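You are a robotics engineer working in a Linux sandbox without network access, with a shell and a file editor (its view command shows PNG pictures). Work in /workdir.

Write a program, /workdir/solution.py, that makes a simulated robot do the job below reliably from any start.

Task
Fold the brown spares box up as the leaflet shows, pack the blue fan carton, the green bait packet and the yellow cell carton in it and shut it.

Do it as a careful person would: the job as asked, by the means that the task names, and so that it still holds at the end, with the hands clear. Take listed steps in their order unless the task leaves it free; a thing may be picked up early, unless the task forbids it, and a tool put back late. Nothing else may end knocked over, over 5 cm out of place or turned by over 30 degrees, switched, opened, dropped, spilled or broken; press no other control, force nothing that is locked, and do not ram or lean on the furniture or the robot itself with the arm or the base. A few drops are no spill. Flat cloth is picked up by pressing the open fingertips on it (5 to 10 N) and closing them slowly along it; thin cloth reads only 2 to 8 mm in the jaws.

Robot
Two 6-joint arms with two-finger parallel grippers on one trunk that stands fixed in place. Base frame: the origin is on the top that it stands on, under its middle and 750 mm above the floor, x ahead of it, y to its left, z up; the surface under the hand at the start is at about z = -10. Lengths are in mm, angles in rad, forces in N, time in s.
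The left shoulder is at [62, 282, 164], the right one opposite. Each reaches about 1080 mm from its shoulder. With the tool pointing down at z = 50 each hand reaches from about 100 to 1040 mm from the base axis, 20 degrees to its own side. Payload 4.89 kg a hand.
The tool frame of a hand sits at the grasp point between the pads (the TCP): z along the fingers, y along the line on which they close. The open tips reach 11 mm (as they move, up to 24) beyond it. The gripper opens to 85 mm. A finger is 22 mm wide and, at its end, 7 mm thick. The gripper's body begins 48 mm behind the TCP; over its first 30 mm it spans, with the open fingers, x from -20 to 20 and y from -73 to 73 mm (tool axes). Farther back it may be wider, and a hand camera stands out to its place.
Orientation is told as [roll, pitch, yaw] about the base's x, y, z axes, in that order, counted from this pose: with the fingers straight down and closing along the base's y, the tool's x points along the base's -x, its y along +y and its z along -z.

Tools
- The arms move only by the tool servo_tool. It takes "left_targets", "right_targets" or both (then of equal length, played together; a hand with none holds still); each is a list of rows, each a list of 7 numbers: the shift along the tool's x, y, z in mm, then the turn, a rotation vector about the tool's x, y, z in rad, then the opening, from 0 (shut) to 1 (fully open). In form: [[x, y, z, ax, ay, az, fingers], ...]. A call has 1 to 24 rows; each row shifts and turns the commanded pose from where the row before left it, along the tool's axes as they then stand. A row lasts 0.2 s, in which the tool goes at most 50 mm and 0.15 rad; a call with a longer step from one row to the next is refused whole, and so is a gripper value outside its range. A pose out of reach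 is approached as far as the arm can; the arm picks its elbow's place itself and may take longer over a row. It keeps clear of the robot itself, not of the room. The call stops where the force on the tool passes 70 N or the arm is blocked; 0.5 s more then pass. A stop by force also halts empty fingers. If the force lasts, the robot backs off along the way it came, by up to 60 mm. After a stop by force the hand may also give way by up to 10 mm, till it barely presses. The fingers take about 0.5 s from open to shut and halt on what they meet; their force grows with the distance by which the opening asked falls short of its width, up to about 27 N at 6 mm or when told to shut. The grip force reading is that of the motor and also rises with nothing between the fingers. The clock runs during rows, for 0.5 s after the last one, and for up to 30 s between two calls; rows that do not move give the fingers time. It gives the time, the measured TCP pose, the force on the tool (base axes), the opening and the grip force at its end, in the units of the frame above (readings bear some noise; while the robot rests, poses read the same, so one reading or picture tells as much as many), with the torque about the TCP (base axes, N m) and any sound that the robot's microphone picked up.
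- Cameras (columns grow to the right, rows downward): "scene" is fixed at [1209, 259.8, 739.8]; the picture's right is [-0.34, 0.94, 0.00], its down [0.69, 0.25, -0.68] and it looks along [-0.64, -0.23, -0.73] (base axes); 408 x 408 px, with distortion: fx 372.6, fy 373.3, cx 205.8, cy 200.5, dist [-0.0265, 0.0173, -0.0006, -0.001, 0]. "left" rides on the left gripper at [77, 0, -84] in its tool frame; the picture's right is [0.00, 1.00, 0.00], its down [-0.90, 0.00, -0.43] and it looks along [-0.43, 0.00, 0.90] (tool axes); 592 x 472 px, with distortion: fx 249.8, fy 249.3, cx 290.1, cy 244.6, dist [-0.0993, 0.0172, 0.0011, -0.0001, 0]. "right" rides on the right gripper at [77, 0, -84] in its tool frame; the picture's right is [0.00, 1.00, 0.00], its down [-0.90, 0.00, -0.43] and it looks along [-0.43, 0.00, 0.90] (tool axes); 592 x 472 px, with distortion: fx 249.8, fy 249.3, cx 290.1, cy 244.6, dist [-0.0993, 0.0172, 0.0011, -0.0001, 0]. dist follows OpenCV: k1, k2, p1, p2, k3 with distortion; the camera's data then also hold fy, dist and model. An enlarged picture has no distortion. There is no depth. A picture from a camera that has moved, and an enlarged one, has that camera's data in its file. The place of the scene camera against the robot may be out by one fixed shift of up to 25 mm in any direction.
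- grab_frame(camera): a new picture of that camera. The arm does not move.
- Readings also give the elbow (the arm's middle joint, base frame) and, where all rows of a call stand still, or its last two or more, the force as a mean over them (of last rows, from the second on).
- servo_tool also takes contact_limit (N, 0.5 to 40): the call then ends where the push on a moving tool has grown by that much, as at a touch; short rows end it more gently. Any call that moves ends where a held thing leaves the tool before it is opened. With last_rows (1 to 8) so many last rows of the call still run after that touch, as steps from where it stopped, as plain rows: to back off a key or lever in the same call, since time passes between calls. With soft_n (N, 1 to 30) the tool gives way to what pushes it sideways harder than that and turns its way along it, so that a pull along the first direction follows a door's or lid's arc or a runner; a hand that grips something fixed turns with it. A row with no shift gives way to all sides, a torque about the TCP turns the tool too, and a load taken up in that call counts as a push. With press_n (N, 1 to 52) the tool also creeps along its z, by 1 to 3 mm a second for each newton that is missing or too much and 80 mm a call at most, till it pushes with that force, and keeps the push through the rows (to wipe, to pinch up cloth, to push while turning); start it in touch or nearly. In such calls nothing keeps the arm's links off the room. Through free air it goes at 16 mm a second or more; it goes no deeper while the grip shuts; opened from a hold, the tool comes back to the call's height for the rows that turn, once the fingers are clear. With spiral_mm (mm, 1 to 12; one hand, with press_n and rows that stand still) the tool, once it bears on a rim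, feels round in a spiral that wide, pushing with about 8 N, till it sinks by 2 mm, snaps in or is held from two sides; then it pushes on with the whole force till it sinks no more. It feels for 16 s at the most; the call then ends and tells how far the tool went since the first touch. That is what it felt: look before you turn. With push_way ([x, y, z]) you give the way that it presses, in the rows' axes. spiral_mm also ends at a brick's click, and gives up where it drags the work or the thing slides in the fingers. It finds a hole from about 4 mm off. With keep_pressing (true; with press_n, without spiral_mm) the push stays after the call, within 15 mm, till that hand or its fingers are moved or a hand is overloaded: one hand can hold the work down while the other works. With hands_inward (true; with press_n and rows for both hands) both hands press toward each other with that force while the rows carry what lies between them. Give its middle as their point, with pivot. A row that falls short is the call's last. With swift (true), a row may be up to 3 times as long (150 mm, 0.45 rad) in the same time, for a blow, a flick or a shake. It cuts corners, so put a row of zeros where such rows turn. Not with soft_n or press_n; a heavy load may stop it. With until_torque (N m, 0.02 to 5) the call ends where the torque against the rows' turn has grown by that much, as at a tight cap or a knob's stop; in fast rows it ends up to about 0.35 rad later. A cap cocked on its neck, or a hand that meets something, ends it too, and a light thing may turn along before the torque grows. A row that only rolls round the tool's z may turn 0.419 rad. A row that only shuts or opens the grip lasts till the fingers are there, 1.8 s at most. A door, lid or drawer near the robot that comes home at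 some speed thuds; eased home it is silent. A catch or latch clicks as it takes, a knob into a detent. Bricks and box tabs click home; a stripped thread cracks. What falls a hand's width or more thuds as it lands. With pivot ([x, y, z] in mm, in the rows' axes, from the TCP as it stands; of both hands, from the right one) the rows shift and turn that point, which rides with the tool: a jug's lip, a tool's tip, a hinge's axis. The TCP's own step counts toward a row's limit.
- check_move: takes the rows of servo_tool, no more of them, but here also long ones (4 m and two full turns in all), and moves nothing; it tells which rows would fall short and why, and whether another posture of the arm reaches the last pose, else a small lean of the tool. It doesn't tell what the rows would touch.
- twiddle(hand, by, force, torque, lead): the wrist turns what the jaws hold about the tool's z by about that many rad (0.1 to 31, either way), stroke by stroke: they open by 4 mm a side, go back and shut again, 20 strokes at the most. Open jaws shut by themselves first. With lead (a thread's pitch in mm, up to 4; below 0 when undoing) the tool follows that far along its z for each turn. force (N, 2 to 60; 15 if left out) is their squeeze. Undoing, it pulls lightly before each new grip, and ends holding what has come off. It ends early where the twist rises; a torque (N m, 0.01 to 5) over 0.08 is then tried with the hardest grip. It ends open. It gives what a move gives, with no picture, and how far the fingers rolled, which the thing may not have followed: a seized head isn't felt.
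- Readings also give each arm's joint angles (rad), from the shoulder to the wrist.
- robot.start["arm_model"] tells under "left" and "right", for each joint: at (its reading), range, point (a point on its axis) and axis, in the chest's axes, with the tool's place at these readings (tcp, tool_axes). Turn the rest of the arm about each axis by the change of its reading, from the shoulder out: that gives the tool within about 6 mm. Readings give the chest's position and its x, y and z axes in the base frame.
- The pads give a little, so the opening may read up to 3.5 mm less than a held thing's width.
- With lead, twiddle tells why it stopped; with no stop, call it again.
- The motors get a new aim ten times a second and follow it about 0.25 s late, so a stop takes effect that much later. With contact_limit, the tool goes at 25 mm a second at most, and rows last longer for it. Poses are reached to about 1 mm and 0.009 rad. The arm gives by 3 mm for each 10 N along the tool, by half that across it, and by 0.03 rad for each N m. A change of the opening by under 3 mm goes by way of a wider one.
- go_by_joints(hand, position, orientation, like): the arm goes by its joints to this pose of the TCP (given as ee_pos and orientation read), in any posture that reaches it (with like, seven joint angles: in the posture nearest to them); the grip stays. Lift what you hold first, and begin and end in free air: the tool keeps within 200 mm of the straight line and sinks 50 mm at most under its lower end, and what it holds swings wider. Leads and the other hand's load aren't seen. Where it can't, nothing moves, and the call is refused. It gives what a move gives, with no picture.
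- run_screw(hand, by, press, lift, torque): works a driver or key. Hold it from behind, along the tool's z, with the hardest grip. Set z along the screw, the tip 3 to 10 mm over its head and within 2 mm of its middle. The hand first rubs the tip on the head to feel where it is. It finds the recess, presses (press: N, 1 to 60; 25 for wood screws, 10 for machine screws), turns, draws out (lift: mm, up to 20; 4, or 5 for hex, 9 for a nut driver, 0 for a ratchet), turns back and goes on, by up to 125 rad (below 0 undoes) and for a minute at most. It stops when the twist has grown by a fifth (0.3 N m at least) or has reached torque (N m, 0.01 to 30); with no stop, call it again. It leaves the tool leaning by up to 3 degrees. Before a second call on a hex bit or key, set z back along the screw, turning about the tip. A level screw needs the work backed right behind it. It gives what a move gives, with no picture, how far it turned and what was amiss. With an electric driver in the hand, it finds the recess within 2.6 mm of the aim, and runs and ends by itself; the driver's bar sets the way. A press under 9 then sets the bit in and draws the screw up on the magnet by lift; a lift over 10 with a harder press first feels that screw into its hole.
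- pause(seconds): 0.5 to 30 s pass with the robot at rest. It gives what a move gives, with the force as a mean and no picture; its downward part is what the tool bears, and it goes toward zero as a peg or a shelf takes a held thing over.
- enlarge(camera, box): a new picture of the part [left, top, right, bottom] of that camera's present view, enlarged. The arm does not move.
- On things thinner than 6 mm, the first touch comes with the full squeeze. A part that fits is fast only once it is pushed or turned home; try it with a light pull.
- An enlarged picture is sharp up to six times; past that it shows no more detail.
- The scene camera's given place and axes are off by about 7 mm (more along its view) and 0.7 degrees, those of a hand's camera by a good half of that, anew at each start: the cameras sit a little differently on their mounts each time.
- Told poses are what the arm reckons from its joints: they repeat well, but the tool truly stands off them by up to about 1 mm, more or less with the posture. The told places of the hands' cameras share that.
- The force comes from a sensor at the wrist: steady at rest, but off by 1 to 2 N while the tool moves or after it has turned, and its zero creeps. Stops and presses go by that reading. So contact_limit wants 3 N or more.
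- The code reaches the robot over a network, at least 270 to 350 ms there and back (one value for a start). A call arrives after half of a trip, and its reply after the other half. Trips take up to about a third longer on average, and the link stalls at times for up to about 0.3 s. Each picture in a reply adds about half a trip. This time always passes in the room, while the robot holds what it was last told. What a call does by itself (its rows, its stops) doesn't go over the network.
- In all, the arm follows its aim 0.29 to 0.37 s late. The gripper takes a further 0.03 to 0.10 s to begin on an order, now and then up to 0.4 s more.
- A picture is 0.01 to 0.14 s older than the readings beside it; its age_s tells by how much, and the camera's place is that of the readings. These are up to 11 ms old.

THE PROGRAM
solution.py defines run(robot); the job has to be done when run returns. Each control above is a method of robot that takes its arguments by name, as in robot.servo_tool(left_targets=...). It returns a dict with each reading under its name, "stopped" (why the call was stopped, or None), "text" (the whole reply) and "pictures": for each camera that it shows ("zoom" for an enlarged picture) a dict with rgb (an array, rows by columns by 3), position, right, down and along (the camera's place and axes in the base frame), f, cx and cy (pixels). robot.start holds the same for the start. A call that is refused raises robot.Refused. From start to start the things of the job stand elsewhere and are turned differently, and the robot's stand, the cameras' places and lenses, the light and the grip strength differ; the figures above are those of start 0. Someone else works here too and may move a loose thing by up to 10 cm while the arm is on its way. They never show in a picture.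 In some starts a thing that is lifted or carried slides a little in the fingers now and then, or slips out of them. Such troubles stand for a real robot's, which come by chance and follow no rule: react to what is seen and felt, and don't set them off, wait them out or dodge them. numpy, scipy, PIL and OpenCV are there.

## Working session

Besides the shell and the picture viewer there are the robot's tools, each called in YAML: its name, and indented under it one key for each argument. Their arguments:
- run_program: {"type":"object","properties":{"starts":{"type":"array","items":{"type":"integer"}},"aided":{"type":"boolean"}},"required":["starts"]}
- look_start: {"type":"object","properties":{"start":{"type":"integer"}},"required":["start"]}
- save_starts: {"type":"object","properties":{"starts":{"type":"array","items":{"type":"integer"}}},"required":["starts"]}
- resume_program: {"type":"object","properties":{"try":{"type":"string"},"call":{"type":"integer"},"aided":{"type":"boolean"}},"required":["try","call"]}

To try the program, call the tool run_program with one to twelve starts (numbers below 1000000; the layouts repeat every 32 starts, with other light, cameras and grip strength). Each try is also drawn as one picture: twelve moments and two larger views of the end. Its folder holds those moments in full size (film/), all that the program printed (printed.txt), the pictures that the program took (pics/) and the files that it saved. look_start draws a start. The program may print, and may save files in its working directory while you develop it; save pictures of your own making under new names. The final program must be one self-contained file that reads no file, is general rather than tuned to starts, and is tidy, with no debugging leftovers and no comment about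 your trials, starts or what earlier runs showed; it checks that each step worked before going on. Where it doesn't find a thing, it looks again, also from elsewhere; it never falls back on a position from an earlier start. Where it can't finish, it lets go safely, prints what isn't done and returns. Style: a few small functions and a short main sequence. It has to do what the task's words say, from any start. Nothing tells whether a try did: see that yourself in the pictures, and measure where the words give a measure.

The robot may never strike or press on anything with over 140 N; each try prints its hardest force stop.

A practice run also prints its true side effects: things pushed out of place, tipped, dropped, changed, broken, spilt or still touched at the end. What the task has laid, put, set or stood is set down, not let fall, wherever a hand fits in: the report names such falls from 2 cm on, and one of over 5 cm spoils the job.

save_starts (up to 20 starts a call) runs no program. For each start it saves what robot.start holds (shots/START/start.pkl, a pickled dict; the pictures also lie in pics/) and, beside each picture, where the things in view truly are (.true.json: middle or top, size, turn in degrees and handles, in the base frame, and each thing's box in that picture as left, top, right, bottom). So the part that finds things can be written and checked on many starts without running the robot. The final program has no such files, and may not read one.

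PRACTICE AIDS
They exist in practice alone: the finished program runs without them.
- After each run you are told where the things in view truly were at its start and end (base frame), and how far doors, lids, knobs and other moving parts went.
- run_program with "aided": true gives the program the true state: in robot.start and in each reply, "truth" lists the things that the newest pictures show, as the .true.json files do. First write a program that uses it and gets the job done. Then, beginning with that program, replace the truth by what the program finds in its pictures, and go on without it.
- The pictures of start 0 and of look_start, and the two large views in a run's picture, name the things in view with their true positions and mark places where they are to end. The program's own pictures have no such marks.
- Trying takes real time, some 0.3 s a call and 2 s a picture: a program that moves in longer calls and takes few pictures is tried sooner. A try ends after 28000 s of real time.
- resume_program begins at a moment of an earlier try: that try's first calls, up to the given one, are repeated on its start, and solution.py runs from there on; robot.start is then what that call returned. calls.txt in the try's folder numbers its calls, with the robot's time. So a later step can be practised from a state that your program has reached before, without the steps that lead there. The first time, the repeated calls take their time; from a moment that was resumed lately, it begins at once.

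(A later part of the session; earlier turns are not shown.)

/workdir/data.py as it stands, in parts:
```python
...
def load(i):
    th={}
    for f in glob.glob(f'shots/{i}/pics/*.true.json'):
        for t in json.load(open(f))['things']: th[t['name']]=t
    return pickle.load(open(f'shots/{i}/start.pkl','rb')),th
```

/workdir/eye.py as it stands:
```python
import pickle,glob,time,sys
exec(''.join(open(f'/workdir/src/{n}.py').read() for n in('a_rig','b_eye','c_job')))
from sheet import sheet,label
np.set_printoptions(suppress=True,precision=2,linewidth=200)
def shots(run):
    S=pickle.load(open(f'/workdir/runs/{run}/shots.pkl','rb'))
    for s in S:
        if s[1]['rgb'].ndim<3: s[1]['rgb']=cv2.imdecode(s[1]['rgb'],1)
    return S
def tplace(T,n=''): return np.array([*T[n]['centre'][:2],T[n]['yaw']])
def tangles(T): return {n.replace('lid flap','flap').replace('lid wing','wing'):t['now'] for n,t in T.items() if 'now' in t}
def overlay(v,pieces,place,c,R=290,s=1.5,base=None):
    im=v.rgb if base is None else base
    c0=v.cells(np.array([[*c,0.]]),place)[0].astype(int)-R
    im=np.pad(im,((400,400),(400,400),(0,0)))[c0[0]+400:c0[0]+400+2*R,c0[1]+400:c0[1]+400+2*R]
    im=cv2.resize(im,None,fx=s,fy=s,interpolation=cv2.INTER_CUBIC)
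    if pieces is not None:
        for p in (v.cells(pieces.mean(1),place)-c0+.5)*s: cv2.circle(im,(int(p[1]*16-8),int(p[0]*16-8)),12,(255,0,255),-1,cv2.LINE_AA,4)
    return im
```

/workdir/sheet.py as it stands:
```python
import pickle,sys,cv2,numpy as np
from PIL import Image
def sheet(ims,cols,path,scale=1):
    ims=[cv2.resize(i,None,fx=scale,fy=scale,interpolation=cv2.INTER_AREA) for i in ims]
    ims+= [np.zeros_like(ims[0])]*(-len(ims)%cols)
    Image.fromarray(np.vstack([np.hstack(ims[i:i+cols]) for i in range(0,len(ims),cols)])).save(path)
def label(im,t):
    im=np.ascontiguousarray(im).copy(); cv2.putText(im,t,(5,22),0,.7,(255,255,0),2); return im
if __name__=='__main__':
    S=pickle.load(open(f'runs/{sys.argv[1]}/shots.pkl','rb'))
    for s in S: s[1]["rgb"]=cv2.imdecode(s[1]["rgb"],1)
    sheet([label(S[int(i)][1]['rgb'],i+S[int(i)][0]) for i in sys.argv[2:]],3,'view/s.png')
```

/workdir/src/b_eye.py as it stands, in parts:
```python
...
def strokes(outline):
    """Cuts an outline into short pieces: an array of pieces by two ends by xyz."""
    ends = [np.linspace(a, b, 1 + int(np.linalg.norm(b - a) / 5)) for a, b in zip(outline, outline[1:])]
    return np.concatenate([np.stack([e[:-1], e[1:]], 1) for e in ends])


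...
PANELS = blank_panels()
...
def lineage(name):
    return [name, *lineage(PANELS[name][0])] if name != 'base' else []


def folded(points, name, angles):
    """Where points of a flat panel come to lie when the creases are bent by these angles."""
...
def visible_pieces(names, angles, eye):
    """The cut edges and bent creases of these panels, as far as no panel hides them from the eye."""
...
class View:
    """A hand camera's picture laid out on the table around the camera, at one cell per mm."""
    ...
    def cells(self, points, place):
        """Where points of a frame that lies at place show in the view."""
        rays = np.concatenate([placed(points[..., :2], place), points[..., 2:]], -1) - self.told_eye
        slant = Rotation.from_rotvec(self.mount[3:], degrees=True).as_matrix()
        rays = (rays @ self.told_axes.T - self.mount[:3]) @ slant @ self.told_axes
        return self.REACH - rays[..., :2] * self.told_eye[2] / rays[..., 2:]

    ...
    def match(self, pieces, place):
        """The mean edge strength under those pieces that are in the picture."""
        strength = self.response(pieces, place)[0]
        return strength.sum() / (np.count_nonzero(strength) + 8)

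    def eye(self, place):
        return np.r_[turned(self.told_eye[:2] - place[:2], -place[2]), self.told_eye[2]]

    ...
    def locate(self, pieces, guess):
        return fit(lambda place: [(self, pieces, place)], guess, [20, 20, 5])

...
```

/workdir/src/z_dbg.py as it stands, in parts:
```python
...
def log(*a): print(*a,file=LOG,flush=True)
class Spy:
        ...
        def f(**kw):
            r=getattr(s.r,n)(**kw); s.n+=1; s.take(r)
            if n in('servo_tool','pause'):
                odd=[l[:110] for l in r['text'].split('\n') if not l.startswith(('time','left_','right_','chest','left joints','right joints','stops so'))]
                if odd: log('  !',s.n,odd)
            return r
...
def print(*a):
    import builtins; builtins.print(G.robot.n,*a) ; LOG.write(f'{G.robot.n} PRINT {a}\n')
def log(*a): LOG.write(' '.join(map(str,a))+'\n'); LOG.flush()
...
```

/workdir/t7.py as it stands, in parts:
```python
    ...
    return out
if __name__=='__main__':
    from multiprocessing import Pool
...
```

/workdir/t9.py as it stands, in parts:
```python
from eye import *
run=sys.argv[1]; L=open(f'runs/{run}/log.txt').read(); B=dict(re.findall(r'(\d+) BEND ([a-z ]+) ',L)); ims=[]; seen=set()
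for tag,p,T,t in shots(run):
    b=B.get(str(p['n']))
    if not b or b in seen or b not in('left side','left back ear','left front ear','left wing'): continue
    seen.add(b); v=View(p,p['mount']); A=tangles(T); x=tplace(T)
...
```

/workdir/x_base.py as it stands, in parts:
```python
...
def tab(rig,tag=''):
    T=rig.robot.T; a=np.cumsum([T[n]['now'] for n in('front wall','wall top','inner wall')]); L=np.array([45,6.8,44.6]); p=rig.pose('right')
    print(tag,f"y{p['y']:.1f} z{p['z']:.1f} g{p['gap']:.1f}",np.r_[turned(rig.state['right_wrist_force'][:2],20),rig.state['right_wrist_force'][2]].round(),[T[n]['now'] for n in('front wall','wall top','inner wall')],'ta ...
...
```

View /workdir/view/s.png

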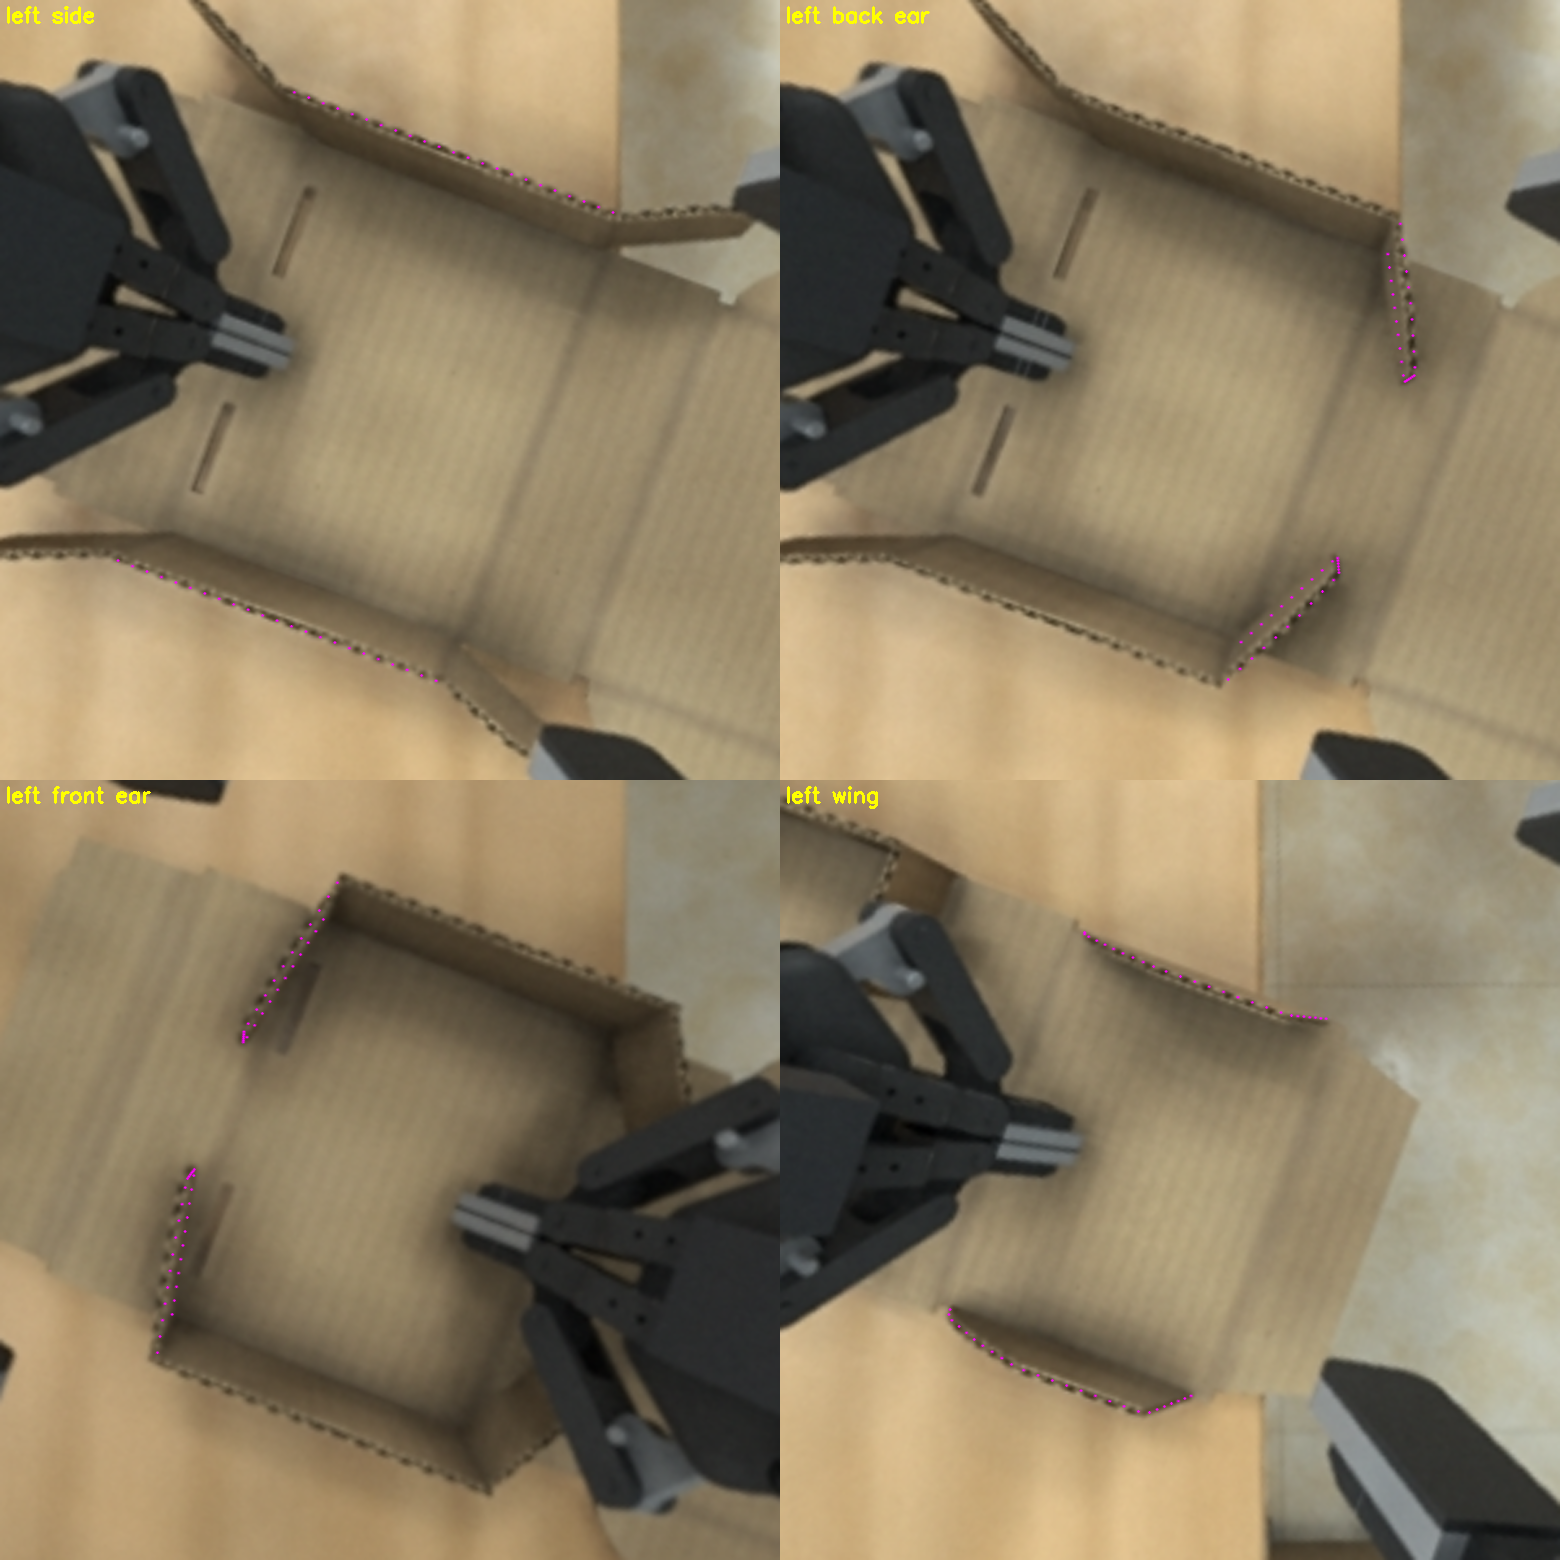

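```bash
cd /workdir && cat > t8.py <<'E'
"""offline crease readings with nominal parent angles"""
from eye import *
R=np.arange(-41,131,2)
def one(run):
    out=[]; L=open(f'runs/{run}/log.txt').read(); B=dict(re.findall(r'(\d+) BEND ([a-z ]+) ',L))
    for tag,p,T,t in shots(run):
        b=B.get(str(p['n']))
        if not b or b=='lid': continue
        v=View(p,p['mount']); A=dict(p['angles']); TA=tangles(T)
        for k in A:
            if 'side' in k and 60<A[k]!=90: A[k]=88
            if 'back ear' in k and A[k]>0: A[k]=61 if 'inner wall' not in A else 92
            if 'front ear' in k and A[k]>0: A[k]=79
            if 'wing' in k: A[k]=97
        x=p['place'] if b=='flap' else v.locate(visible_pieces([n for n in PANELS if all(A.get(k,0) in(0,90) for k in lineage(n))],A,v.eye(p['place'])),p['place'])[0]
        g=np.log(v.rgb[...,1].astype('f4')+10); d=cv2.GaussianBlur(g,(0,0),.8)-cv2.GaussianBlur(g,(0,0),2)
        grain=gaussian_filter(abs(d),1.5)
        # also the mirror panel, which gives unfolded examples
        for n in {b,b.replace('right','left'),b.replace('left','right')}|({'flap'} if b=='left wing' else set()):
            c=[]
            for a in R:
                P=visible_pieces([n],{**A,n:a},v.eye(x))
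                e=map_coordinates(grain,v.cells(P.mean(1),x).T,order=1) if len(P)>3 and (a>0 or 'ear' in n) else np.zeros(1)
                c.append((np.minimum(e,.03).mean(),np.median(e),np.sqrt(e).mean(),v.match(P,x) if e.any() else 0))
            out.append((run,n,TA[n],None,np.array(c).T))
    return out
if __name__=='__main__':
    from multiprocessing import Pool
    O=sum(Pool(2).map(one,[d[5:] for d in glob.glob('runs/051*')+glob.glob('runs/050*')]),[]); pickle.dump(O,open('t8.pkl','wb'))
    for m in range(4):
        print('measure',m)
        for b in dict.fromkeys(o[1] for o in O):
            E=[(o[2],R[o[4][m].argmax()]) for o in O if o[1]==b]
            print(' ',b,len(E),*[f"{t:.0f}:{r}" for t,r in E if abs(t-r)>10][:12])
E
time python t8.py
```

```text
measure 0
  right side 32 0:115 0:117 0:109 0:113 0:115 0:107 0:111 0:107 0:113 0:111
  left side 32 0:115 0:113 0:117 0:63 0:113 0:111
  right back ear 58
  left back ear 58
  left front ear 39 -22:95 -26:93 -24:93
  right front ear 39
  left wing 26 0:95 0:97 0:31 0:97 0:99 0:99 0:99 98:109 0:99 0:99 98:109 0:99
  right wing 26 98:113
  flap 26 0:23 0:13 0:95 0:25 0:95 0:101 0:47 0:65 0:101 0:91 0:43 0:103
measure 1
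  right side 32 0:115 0:115 0:109 0:67 0:115 0:107 0:109 0:107 0:63 0:111
  left side 32 0:65 0:107 0:63 0:105 0:111
  right back ear 58
  left back ear 58
  left front ear 39
  right front ear 39 78:95 79:95
  left wing 26 0:95 0:97 0:35 0:95 0:95 0:31 0:99 0:101 0:99 0:99 0:99 0:99
  right wing 26
  flap 26 0:15 0:23 0:103 0:13 0:23 0:103 0:101 0:27 0:47 0:63 0:101 0:129
measure 2
  right side 32 0:115 0:115 0:109 0:63 0:115 0:107 0:109 0:107 0:63 0:111
  left side 32 0:115 0:115 0:63 0:115 0:111
  right back ear 58
  left back ear 58
  left front ear 39
  right front ear 39
  left wing 26 0:95 0:97 0:31 0:97 0:99 0:99 0:99 0:99 0:99 0:99 0:99
  right wing 26
  flap 26 0:11 0:95 0:11 0:103 0:101 0:45 0:63 0:101 0:91 0:43 0:103 0:31
measure 3
  right side 32 0:63 87:109 89:107 0:65 88:107 88:109 0:61 89:109 0:65 88:113 88:107 87:99
  left side 32 90:107 0:65 90:107 89:107 87:103 87:107 87:99 89:101 89:109 89:109 0:59 91:105
  right back ear 58 60:91 59:91 62:89 62:89 61:89 60:91 60:91 61:89 61:91 62:91 62:91 60:89
  left back ear 58 61:91 -26:89 62:89 62:91 61:89 61:85 62:91 61:91 61:91 61:91 61:95 62:91
  left front ear 39 78:99 78:97 78:97 79:97 79:97 78:91 -22:91 78:97 80:99 80:97 80:99 80:99
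  right front ear 39 78:97 78:97 78:97 78:97 79:97 79:97 78:97 78:97 79:97 79:97 78:97 78:97
  left wing 26 98:109 98:111 0:95 0:37
  right wing 26 98:117 98:117 98:117 98:117 100:121 100:119 98:117 98:117 97:121 97:115 98:113 98:115
  flap 26 0:45 0:63 0:65 0:41 0:85 0:25 0:49 0:63
real	0m50.432s
user	1m36.972s
sys	0m1.500s
```

```bash
cd /workdir && cat > t10.py <<'E'
import pickle,numpy as np
O=pickle.load(open('t8.pkl','rb')); R=np.arange(-41,131,2)
for m,f in((1,lambda x:x),(2,lambda x:x*x)):
  print('measure',m)
  for kind,rest in(('side',88),('back ear',61),('back ear',92),('front ear',79),('wing',97),('flap',54)):
    good=[];bad=[]
    for o in O:
        if kind in o[1]:
            s=f(o[4][m][abs(R-rest)<=12].max())*1000
            (good if abs(o[2]-rest)<12 else bad).append(s)
    print(' ',kind,rest,'good',np.percentile(good,[0,10,50,100]).round(1),'bad',np.percentile(bad,[0,50,90,100]).round(1))
E
python t10.py
```

```text
measure 1
  side 88 good [ 36.2  40.5  57.7 100.1] bad [ 4.3  7.2 13.7 16.3]
  back ear 61 good [18.7 32.7 45.3 58.1] bad [ 5.6  8.7 11.9 14.6]
  back ear 92 good [ 47.   64.   91.4 113.7] bad [12.  15.4 18.  20.4]
  front ear 79 good [40.6 51.5 62.  80.3] bad [18.4 23.1 31.2 33.6]
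  wing 97 good [ 39.8  42.6  62.9 102.7] bad [ 9.3 11.  12.2 12.9]
  flap 54 good [ 43.8  46.4  58.7 103.7] bad [ 5.5  7.1 19.9 35.4]
measure 2
  side 88 good [37.4 40.7 60.4 97.3] bad [ 5.8 13.5 24.4 29.3]
  back ear 61 good [22.9 31.9 40.3 58.1] bad [ 7.2 13.8 16.9 20. ]
  back ear 92 good [ 42.   63.4  90.8 115.3] bad [14.2 17.7 23.  25.4]
  front ear 79 good [41.6 53.2 62.4 82.9] bad [17.3 22.1 29.4 33.1]
  wing 97 good [ 33.9  43.9  60.9 103.6] bad [10.1 11.2 12.6 13. ]
  flap 54 good [33.5 37.  54.  74.3] bad [ 6.8  7.6 16.4 24.4]
```

```bash
cd /workdir && python - <<'E'
s=open('t8.py').read()
s=s.replace("grain=gaussian_filter(abs(d),1.5)","grain=gaussian_filter(abs(d),2); g2=gaussian_filter(abs(cv2.GaussianBlur(g,(0,0),1)-cv2.GaussianBlur(g,(0,0),5)),2)")
s=s.replace("""                e=map_coordinates(grain,v.cells(P.mean(1),x).T,order=1) if len(P)>3 and (a>0 or 'ear' in n) else np.zeros(1)
                c.append((np.minimum(e,.03).mean(),np.median(e),np.sqrt(e).mean(),v.match(P,x) if e.any() else 0))""",
"""                P=folded(strokes(PANELS[n][1]),n,{**A,n:a}).mean(1); P=P[P[:,2]>20]
                e,e2=[map_coordinates(k,v.cells(P,x).T,order=1) if len(P)>3 else np.zeros(1) for k in(grain,g2)]
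                c.append((np.percentile(e,25),np.median(e),np.percentile(e2,25),np.median(e2)))""").replace("                P=visible_pieces([n],{**A,n:a},v.eye(x))\n","")
s=s[:s.index("    for m in range(4)")]
open('t8.py','w').write(s)
s=open('t10.py').read().replace("((1,lambda x:x),(2,lambda x:x*x))","[(i,lambda x:x) for i in range(4)]"); open('t10.py','w').write(s)
E
python t8.py; python t10.py
```

```text
measure 0
  side 88 good [25.  29.5 38.5 62.9] bad [ 3.7  6.2  8.2 12.7]
  back ear 61 good [28.  33.7 48.7 75.2] bad [ 4.8  7.1 10.3 11.8]
  back ear 92 good [28.6 50.2 70.6 88.4] bad [10.2 13.3 15.2 18.1]
  front ear 79 good [37.3 46.  56.  75.6] bad [14.1 18.7 25.3 27.5]
  wing 97 good [32.4 33.8 52.3 89.3] bad [ 8.3  9.4  9.9 10.9]
  flap 54 good [38.  41.1 52.4 84.3] bad [ 3.8  5.6 11.7 26.4]
measure 1
  side 88 good [32.1 35.4 49.8 79.2] bad [ 4.1 10.9 18.4 43.2]
  back ear 61 good [34.3 40.3 57.7 81.6] bad [ 5.2  8.8 12.2 16.2]
  back ear 92 good [ 45.8  54.4  82.  105.2] bad [12.  15.2 18.2 22.3]
  front ear 79 good [43.9 52.1 63.3 89.9] bad [18.6 23.6 32.5 35.4]
  wing 97 good [ 36.8  38.2  56.8 108. ] bad [ 9.1 10.3 11.3 11.8]
  flap 54 good [ 40.9  42.9  59.1 100.3] bad [ 5.2  6.7 20.2 35. ]
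measure 2
  side 88 good [ 39.7  50.3  71.  100.9] bad [ 5.7 13.6 22.2 39.7]
  back ear 61 good [ 44.8  62.9  78.9 116. ] bad [10.4 18.3 22.  33.4]
  back ear 92 good [ 73.5  94.9 114.7 146.9] bad [27.  34.5 41.4 46.1]
  front ear 79 good [ 50.1  63.6  75.9 100.9] bad [25.7 32.4 45.8 47.4]
  wing 97 good [ 49.2  70.2  91.  212.6] bad [26.3 28.9 31.7 31.8]
  flap 54 good [ 68.8  70.   92.  127.3] bad [ 8.  12.1 34.9 56.8]
measure 3
  side 88 good [ 52.3  68.1  92.8 123.6] bad [ 7.7 26.9 49.6 98. ]
  back ear 61 good [ 57.   73.7  91.6 123.8] bad [12.5 24.9 29.9 43. ]
  back ear 92 good [ 84.7 109.1 135.3 164.8] bad [33.9 44.4 51.4 58. ]
  front ear 79 good [ 75.7  79.7  91.8 136.2] bad [27.2 42.6 61.9 68.9]
  wing 97 good [ 58.   82.5 102.8 229.2] bad [29.6 32.8 33.4 34.3]
  flap 54 good [ 73.   73.6  97.7 143. ] bad [10.1 18.7 49.1 74.1]
```

```bash
cd /workdir && python - <<'E'
import pickle,numpy as np
O=pickle.load(open('t8.pkl','rb')); R=np.arange(-41,131,2)
for b in dict.fromkeys(o[1] for o in O):
    o=[o for o in O if o[1]==b]; s=[k[4][0] for k in o]
    rd=[R[c.argmax()] if c.max()>.016 else 0 for c in s]
    ratio=[c[abs(R-k[2])<14].max()/(c[R<k[2]-22].max()+1e-9) for c,k in zip(s,o) if k[2]>30]
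    print(b,'minratio %.1f'%min(ratio),'err',np.percentile([r-k[2] for r,k in zip(rd,o) if k[2]>30],[0,100]).round(),*[f"{k[2]:.0f}:{r}" for r,k in zip(rd,o) if abs(r-k[2])>12])
E
```

```text
left side minratio 5.5 err [-3.  0.]
right side minratio 6.2 err [-3.  1.] 0:111
right back ear minratio 2.3 err [-3.  1.]
left back ear minratio 2.5 err [-2.  2.]
right front ear minratio 5.0 err [-0.  3.]
left front ear minratio 5.4 err [0. 2.]
left wing minratio 9.4 err [-0.  9.]
right wing minratio 8.0 err [-5.  2.]
flap minratio 7.2 err [-1.  3.] 0:29 0:29 0:45 0:29
```

```bash
cd /workdir && cat > t9.py <<'E'
from eye import *
ims=[]
for d in sorted(glob.glob('runs/051*')+glob.glob('runs/050*')):
  run=d[5:]; L=open(f'runs/{run}/log.txt').read(); B=dict(re.findall(r'(\d+) BEND ([a-z ]+) ',L))
  if 'lid' not in B.values(): continue
  for tag,p,T,t in shots(run):
    b=B.get(str(p['n']))
    if b!='lid': continue
    v=View(p,p['mount']); A=p['angles']; x=tplace(T); TA=tangles(T)
    x,q=v.locate(visible_pieces([n for n in PANELS if all(A.get(k,0) in(0,90) for k in lineage(n))],A,v.eye(x)),x)
    print(run,TA['lid'],round(q,2),*['%3d'%(100*v.match(visible_pieces(['lid'],{**A,'lid':a},v.eye(x)),x)) for a in range(44,101,4)])
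    if len(ims)<2 or TA['lid']<80 and len(ims)<3: ims.append(label(overlay(v,visible_pieces(['lid'],TA,v.eye(x)),x,(0,0),R=150,s=1.8),run))
sheet(ims,3,'view/s.png')
E
python t9.py
```

```text
050_start11 92.4 0.31   2   4   3   9   0   1  10  17  17  19  29  41  38  30  26
050_start17 92.4 0.31   0   3   3   7   0   0   9  15  17  20  30  33  31  29  25
050_start21 92.4 0.3   3   3   3  10   0   1  10  16  17  20  33  39  35  29  25
050_start3 55.4 0.25   0  -3   0   3   6  -2  -1   2   7  15  18  18  28  24  11
050_start3 54.2 0.24   2  -3  -2  -2   1  -1  -1   1   5  14  15  17  25  23  11
051_start12 92.4 0.32   3   3   3  10   1   3  11  18  18  20  29  42  39  30  26
051_start18 92.4 0.31   4   4   5  10   1   3  11  18  18  21  33  42  38  31  26
051_start19 92.3 0.3   4   5   5  10   1   2  10  16  16  20  32  34  32  30  26
051_start3 92.3 0.3  -5   2   0   5   0   1   9  17  18  19  28  41  36  28  25
051_start30 92.4 0.27   4   3   3   6   0   1  10  16  18  20  29  32  30  29  26
051_start45 92.3 0.29   3   4   3   9   2   1  10  16  17  18  24  29  29  28  25
```

View /workdir/view/s.png

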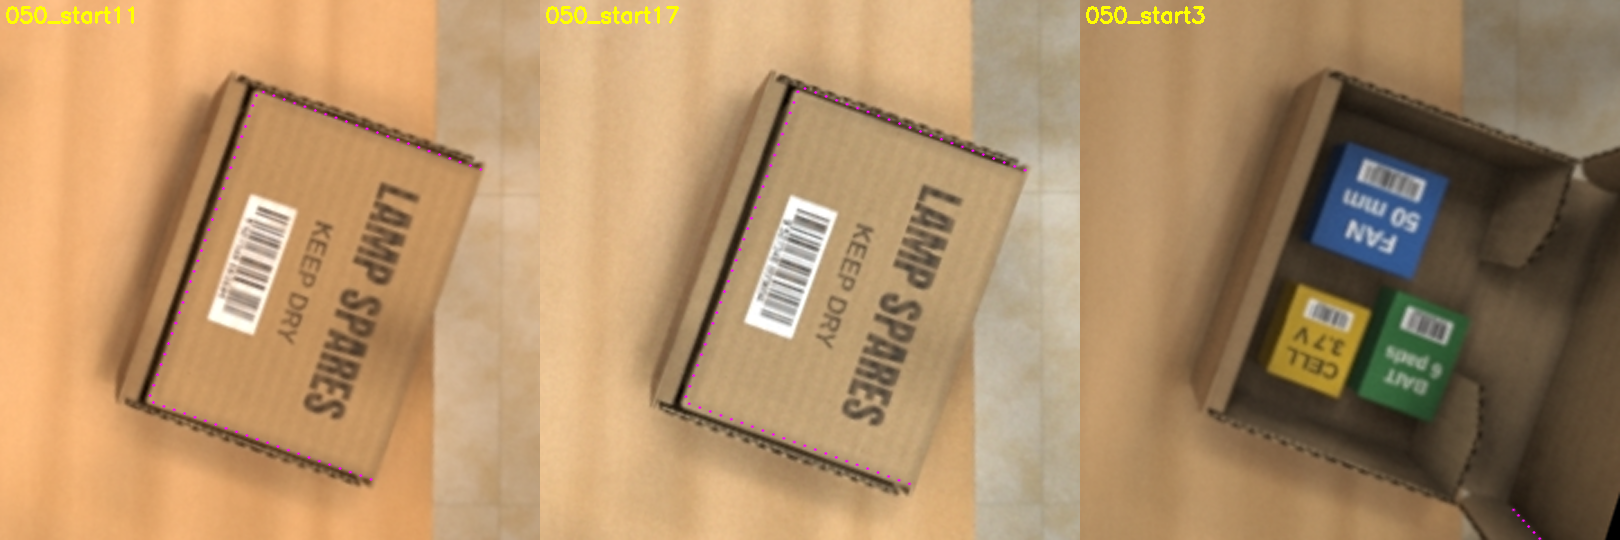

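```bash
cd /workdir && cut -c1-190 runs/051_start8/log.txt | head -40; grep -n "lock_front" runs/051_start12/log.txt | cut -c1-150; grep -n -B1 -A1 "click" runs/05[01]*/log.txt | grep click | cut -c1-120
```

```text
0 STEP lay_out 0 0
1 park r(534.0 -172.4 340.2) g85 F0 lf=0 llw=0 ls=0 lbe=0 l=0 lfe=0 box=(839,-50,29,0) blu=(384,54,11,-89,0) gre=(468,60,11,-86,0) yel=(553,66,12,-82,0)
2 hover r(379.9 -400.6 339.8) g85 F1
3 hover l(400.2 0.1 279.7) g85 F2
4 SPOT blu [384.5  56.6  91.3] err [0.5 2.6] box [384.5  56.6]
5 hover l(400.1 0.3 279.6) g85 F2
6 SPOT gre [472.7  62.9  93.7] err [4.7 2.9] box [472.7  62.9]
7 hover l(400.1 0.2 279.6) g85 F2
8 SPOT yel [560.7  69.4  96.2] err [7.7 3.4] box [560.7  69.4]
9 hover l(720.0 29.2 270.3) g85 F1 bw=0 rlw=0 rbe=0 rs=0 fw=0
11 hover l(719.7 29.7 151.0) g85 F1
13 hover l(719.7 29.3 179.9) g85 F3
14 SURVEY [839.3 -49.2  29.2] err [0.3 0.8 0.2] q 0.33 [-0.5  0.9 14.3 -0.1  0.   0.1]
16 drag_to_berth l(0.1 -0.6 80.1) g0 F1 wt=0 rfe=0 iw=0
17 press l(-0.1 -0.4 13.1) g0 F1
18 press l(-0.0 -0.6 4.7) g0 F13
19 drag_to_berth l(-27.9 197.4 4.5) g0 F16 box=(819,114,29,0)
21 hover l(754.2 204.9 180.1) g85 F2 box=(818,116,29,0)
22 LOOK 6 [819.  116.2  29. ] err [1.  0.2 0. ] q 0.39 0.39
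23 hover l(559.1 400.2 249.6) g85 F0
24 hover r(720.2 29.5 269.8) g85 F15
26 hover r(719.4 29.5 150.2) g85 F1
28 hover r(720.3 29.0 179.6) g85 F14
29 SURVEY [818.8 115.   29. ] err [ 0.8 -1.   0. ] q 0.29 [-0.7  1.6 -0.1  0.1  0.2 -0.1]
29 STEP fold_first_side 84 98
30 hover r(601.0 -40.6 199.7) g85 F7
31 hold r(-31.1 -28.4 110.4) g0 F11
32 press r(-31.1 -28.5 15.9) g0 F10
33 press r(-31.5 -28.4 7.1) g0 F37
34 hover l(754.6 194.4 180.5) g85 F3
35 LOOK 10 [819.2 116.3  29. ] err [ 1.2  1.3 -0. ] q 0.31 0.31
37 lift_edge l(64.1 0.8 7.4) g0 F1
38 lift_edge l(54.5 0.5 0.2) g0 F9
39 lift_edge l(43.7 1.9 29.2) g0 F12 rs=40
40 fold_over l(-20.7 0.8 24.1) g0 F16 rbe=-20 rs=144 rfe=-20
42 fold_over l(38.9 0.2 80.4) g0 F1 rbe=-18 rs=88 rfe=-18
  ! 43 ['left hand out of reach, approached as far as the arm can: row 3 (row 3: joint 3 at its end (1 is at the should']
43 hover l(920.2 181.1 146.8) g0 F1
43 PRINT ('Could not fold up the first side: a move fell short: out of reach.',)
  ! 44 ['left hand out of reach, approached as far as the arm can: row 2 (row 2: joint 3 at its end (1 is at the should']
103:125 lock_front r(0.4 -38.9 46.0) g0 F4 ls=90 fw=88 wt=95
104:126 lock_front r(0.3 -44.7 47.3) g18 F6 rfe=89 fw=76 wt=97
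105:127 lock_front r(0.1 -56.9 47.0) g48 F6 iw=10
106:128 lock_front r(0.1 -57.6 40.2) g50 F6
107:129 lock_front r(0.3 -45.4 40.5) g36 F4 fw=85 wt=93 iw=7
109:131 lock_front r(0.1 -45.0 34.0) g35 F7 iw=21
110:132 lock_front r(0.1 -46.7 26.9) g33 F5 fw=88 wt=97 iw=33
112:134 lock_front r(0.0 -48.7 22.2) g28 F4 iw=48
113:135 lock_front r(-0.5 -56.4 20.1) g9 F12 bw=2 fw=90 wt=71 iw=109
114:136 lock_front r(0.4 -58.8 22.4) g30 F1 wt=79 iw=100
115:137 lock_front r(0.2 -58.9 58.0) g0 F1
117:138 lock_front r(0.3 -58.3 48.0) g0 F21 wt=83 iw=96
118:139 lock_front r(0.1 -58.8 70.6) g0 F1
runs/050_start11/log.txt:121:  ! 136 ['heard: click, click']
runs/050_start17/log.txt:122:  ! 139 ['heard: click, click']
runs/050_start18/log.txt:128:  ! 146 ['heard: click, click']
runs/050_start21/log.txt:142:  ! 155 ['heard: click, click']
runs/050_start3/log.txt:127:  ! 143 ['heard: click, click']
runs/050_start30/log.txt:128:  ! 145 ['heard: click, click']
runs/050_start4/log.txt:121:  ! 138 ['heard: click, click']
runs/051_start10/log.txt:138:158 PRINT ('Could not turn in the front ears and lock the front wall over them: the tabs of
runs/051_start10/log.txt:191:215 PRINT ('Could not turn in the front ears and lock the front wall over them: the tabs of
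runs/051_start12/log.txt:116:  ! 138 ['heard: click, click']
runs/051_start18/log.txt:121:  ! 145 ['heard: click, click']
runs/051_start19/log.txt:121:  ! 145 ['heard: click, click']
runs/051_start3/log.txt:140:  ! 162 ['heard: click, click']
runs/051_start30/log.txt:105:  ! 125 ['heard: click, click']
runs/051_start45/log.txt:115:  ! 136 ['heard: click, click']
```

```bash
cd /workdir && for d in runs/05[01]*; do echo -n "${d#runs/} "; for h in l r; do grep -E " hover $h\(" $d/log.txt | grep -oE " F[0-9]+" | tr -d ' F' | sort -n | tail -3 | tr '\n' ' '; echo -n "| "; done; grep -E " raise_back_wall l" $d/log.txt | grep -oE " F[0-9]+" | tr -d ' F' | tr '\n' ' '; echo; done; sed -n 115,140p runs/051_start10/log.txt | cut -c1-120
```

```text
050_start11 8 8 8 | 3 3 3 | 7 7 7 7 7 7 7 8 8 7 
050_start17 2 2 2 | 2 2 2 | 3 3 4 4 4 4 4 4 3 3 
050_start18 4 4 4 | 3 4 4 | 22 16 
050_start21 4 5 5 | 2 2 2 | 5 4 4 4 4 4 4 4 3 4 
050_start3 18 18 18 | 4 4 4 | 29 25 10 10 10 10 10 11 11 11 11 10 
050_start30 6 6 6 | 2 3 3 | 
050_start4 3 3 3 | 4 4 4 | 
050_start8 3 3 3 | 8 14 16 | 
051_start10 2 2 2 | 7 7 7 | 
051_start12 5 5 6 | 3 3 3 | 2 2 2 2 1 2 2 2 3 2 
051_start18 5 5 5 | 3 3 4 | 3 2 4 4 3 3 2 2 1 3 
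051_start19 15 15 15 | 7 7 7 | 10 9 9 8 8 9 9 8 9 10 
051_start3 18 18 18 | 4 4 5 | 10 11 10 10 11 10 11 10 11 10 
051_start30 7 8 8 | 2 3 3 | 5 5 4 3 4 4 5 5 5 4 
051_start31 3 3 3 | 4 4 4 | 
051_start4 3 3 4 | 4 4 5 | 
051_start45 7 7 8 | 5 5 5 | 6 6 6 5 6 6 5 5 6 6 
051_start8 3 3 3 | 7 14 15 | 
136 lock_front r(0.6 -57.9 23.4) g30 F2 iw=108
137 lock_front r(0.6 -57.9 59.8) g0 F1
138 lock_front r(0.2 -57.9 49.3) g0 F21
139 lock_front r(0.3 -58.4 72.0) g0 F2
140 lock_front r(0.4 -51.8 23.8) g46 F2
141 lock_front r(0.3 -59.5 19.5) g9 F7 iw=111 wt=69
142 lock_front r(0.2 -57.4 23.3) g30 F2 iw=109
143 lock_front r(0.2 -57.5 59.9) g0 F1
144 lock_front r(-0.1 -57.7 49.1) g0 F22
145 lock_front r(0.5 -57.6 72.1) g0 F1
146 lock_front r(-0.1 -52.1 22.6) g45 F2
147 lock_front r(0.0 -59.4 19.6) g9 F7
148 lock_front r(0.5 -57.6 23.5) g30 F2
149 lock_front r(-0.0 -57.7 59.1) g0 F2
150 lock_front r(0.2 -57.9 49.2) g0 F24
151 lock_front r(0.2 -58.5 71.2) g0 F2
152 lock_front r(0.3 -51.8 23.1) g46 F2
153 lock_front r(0.3 -59.3 19.4) g9 F7 iw=111 rs=88
154 lock_front r(0.1 -57.1 23.5) g30 F2 iw=81 fw=87
155 lock_front r(0.1 -57.3 59.0) g0 F2 lfe=87 rfe=85 iw=63 wt=55 fw=52
156 lock_front r(0.2 -56.6 47.1) g0 F19 rfe=88 iw=68 rs=90
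157 lock_front r(0.3 -57.8 71.2) g0 F1 rfe=86 iw=65
158 lock_front r(0.4 -53.9 40.3) g47 F35 ls=91 rfe=88 iw=20 wt=98 fw=44
158 PRINT ('Could not turn in the front ears and lock the front wall over them: the tabs of the front wall do not click 
159 withdraw l(-5.3 34.3 168.0) g0 F1 lfe=84 ls=88 rfe=81 iw=47 wt=58 fw=40 rs=86 bw=-1 box=(739,154,-20,0)
160 hover l(560.4 399.7 248.9) g85 F1
```

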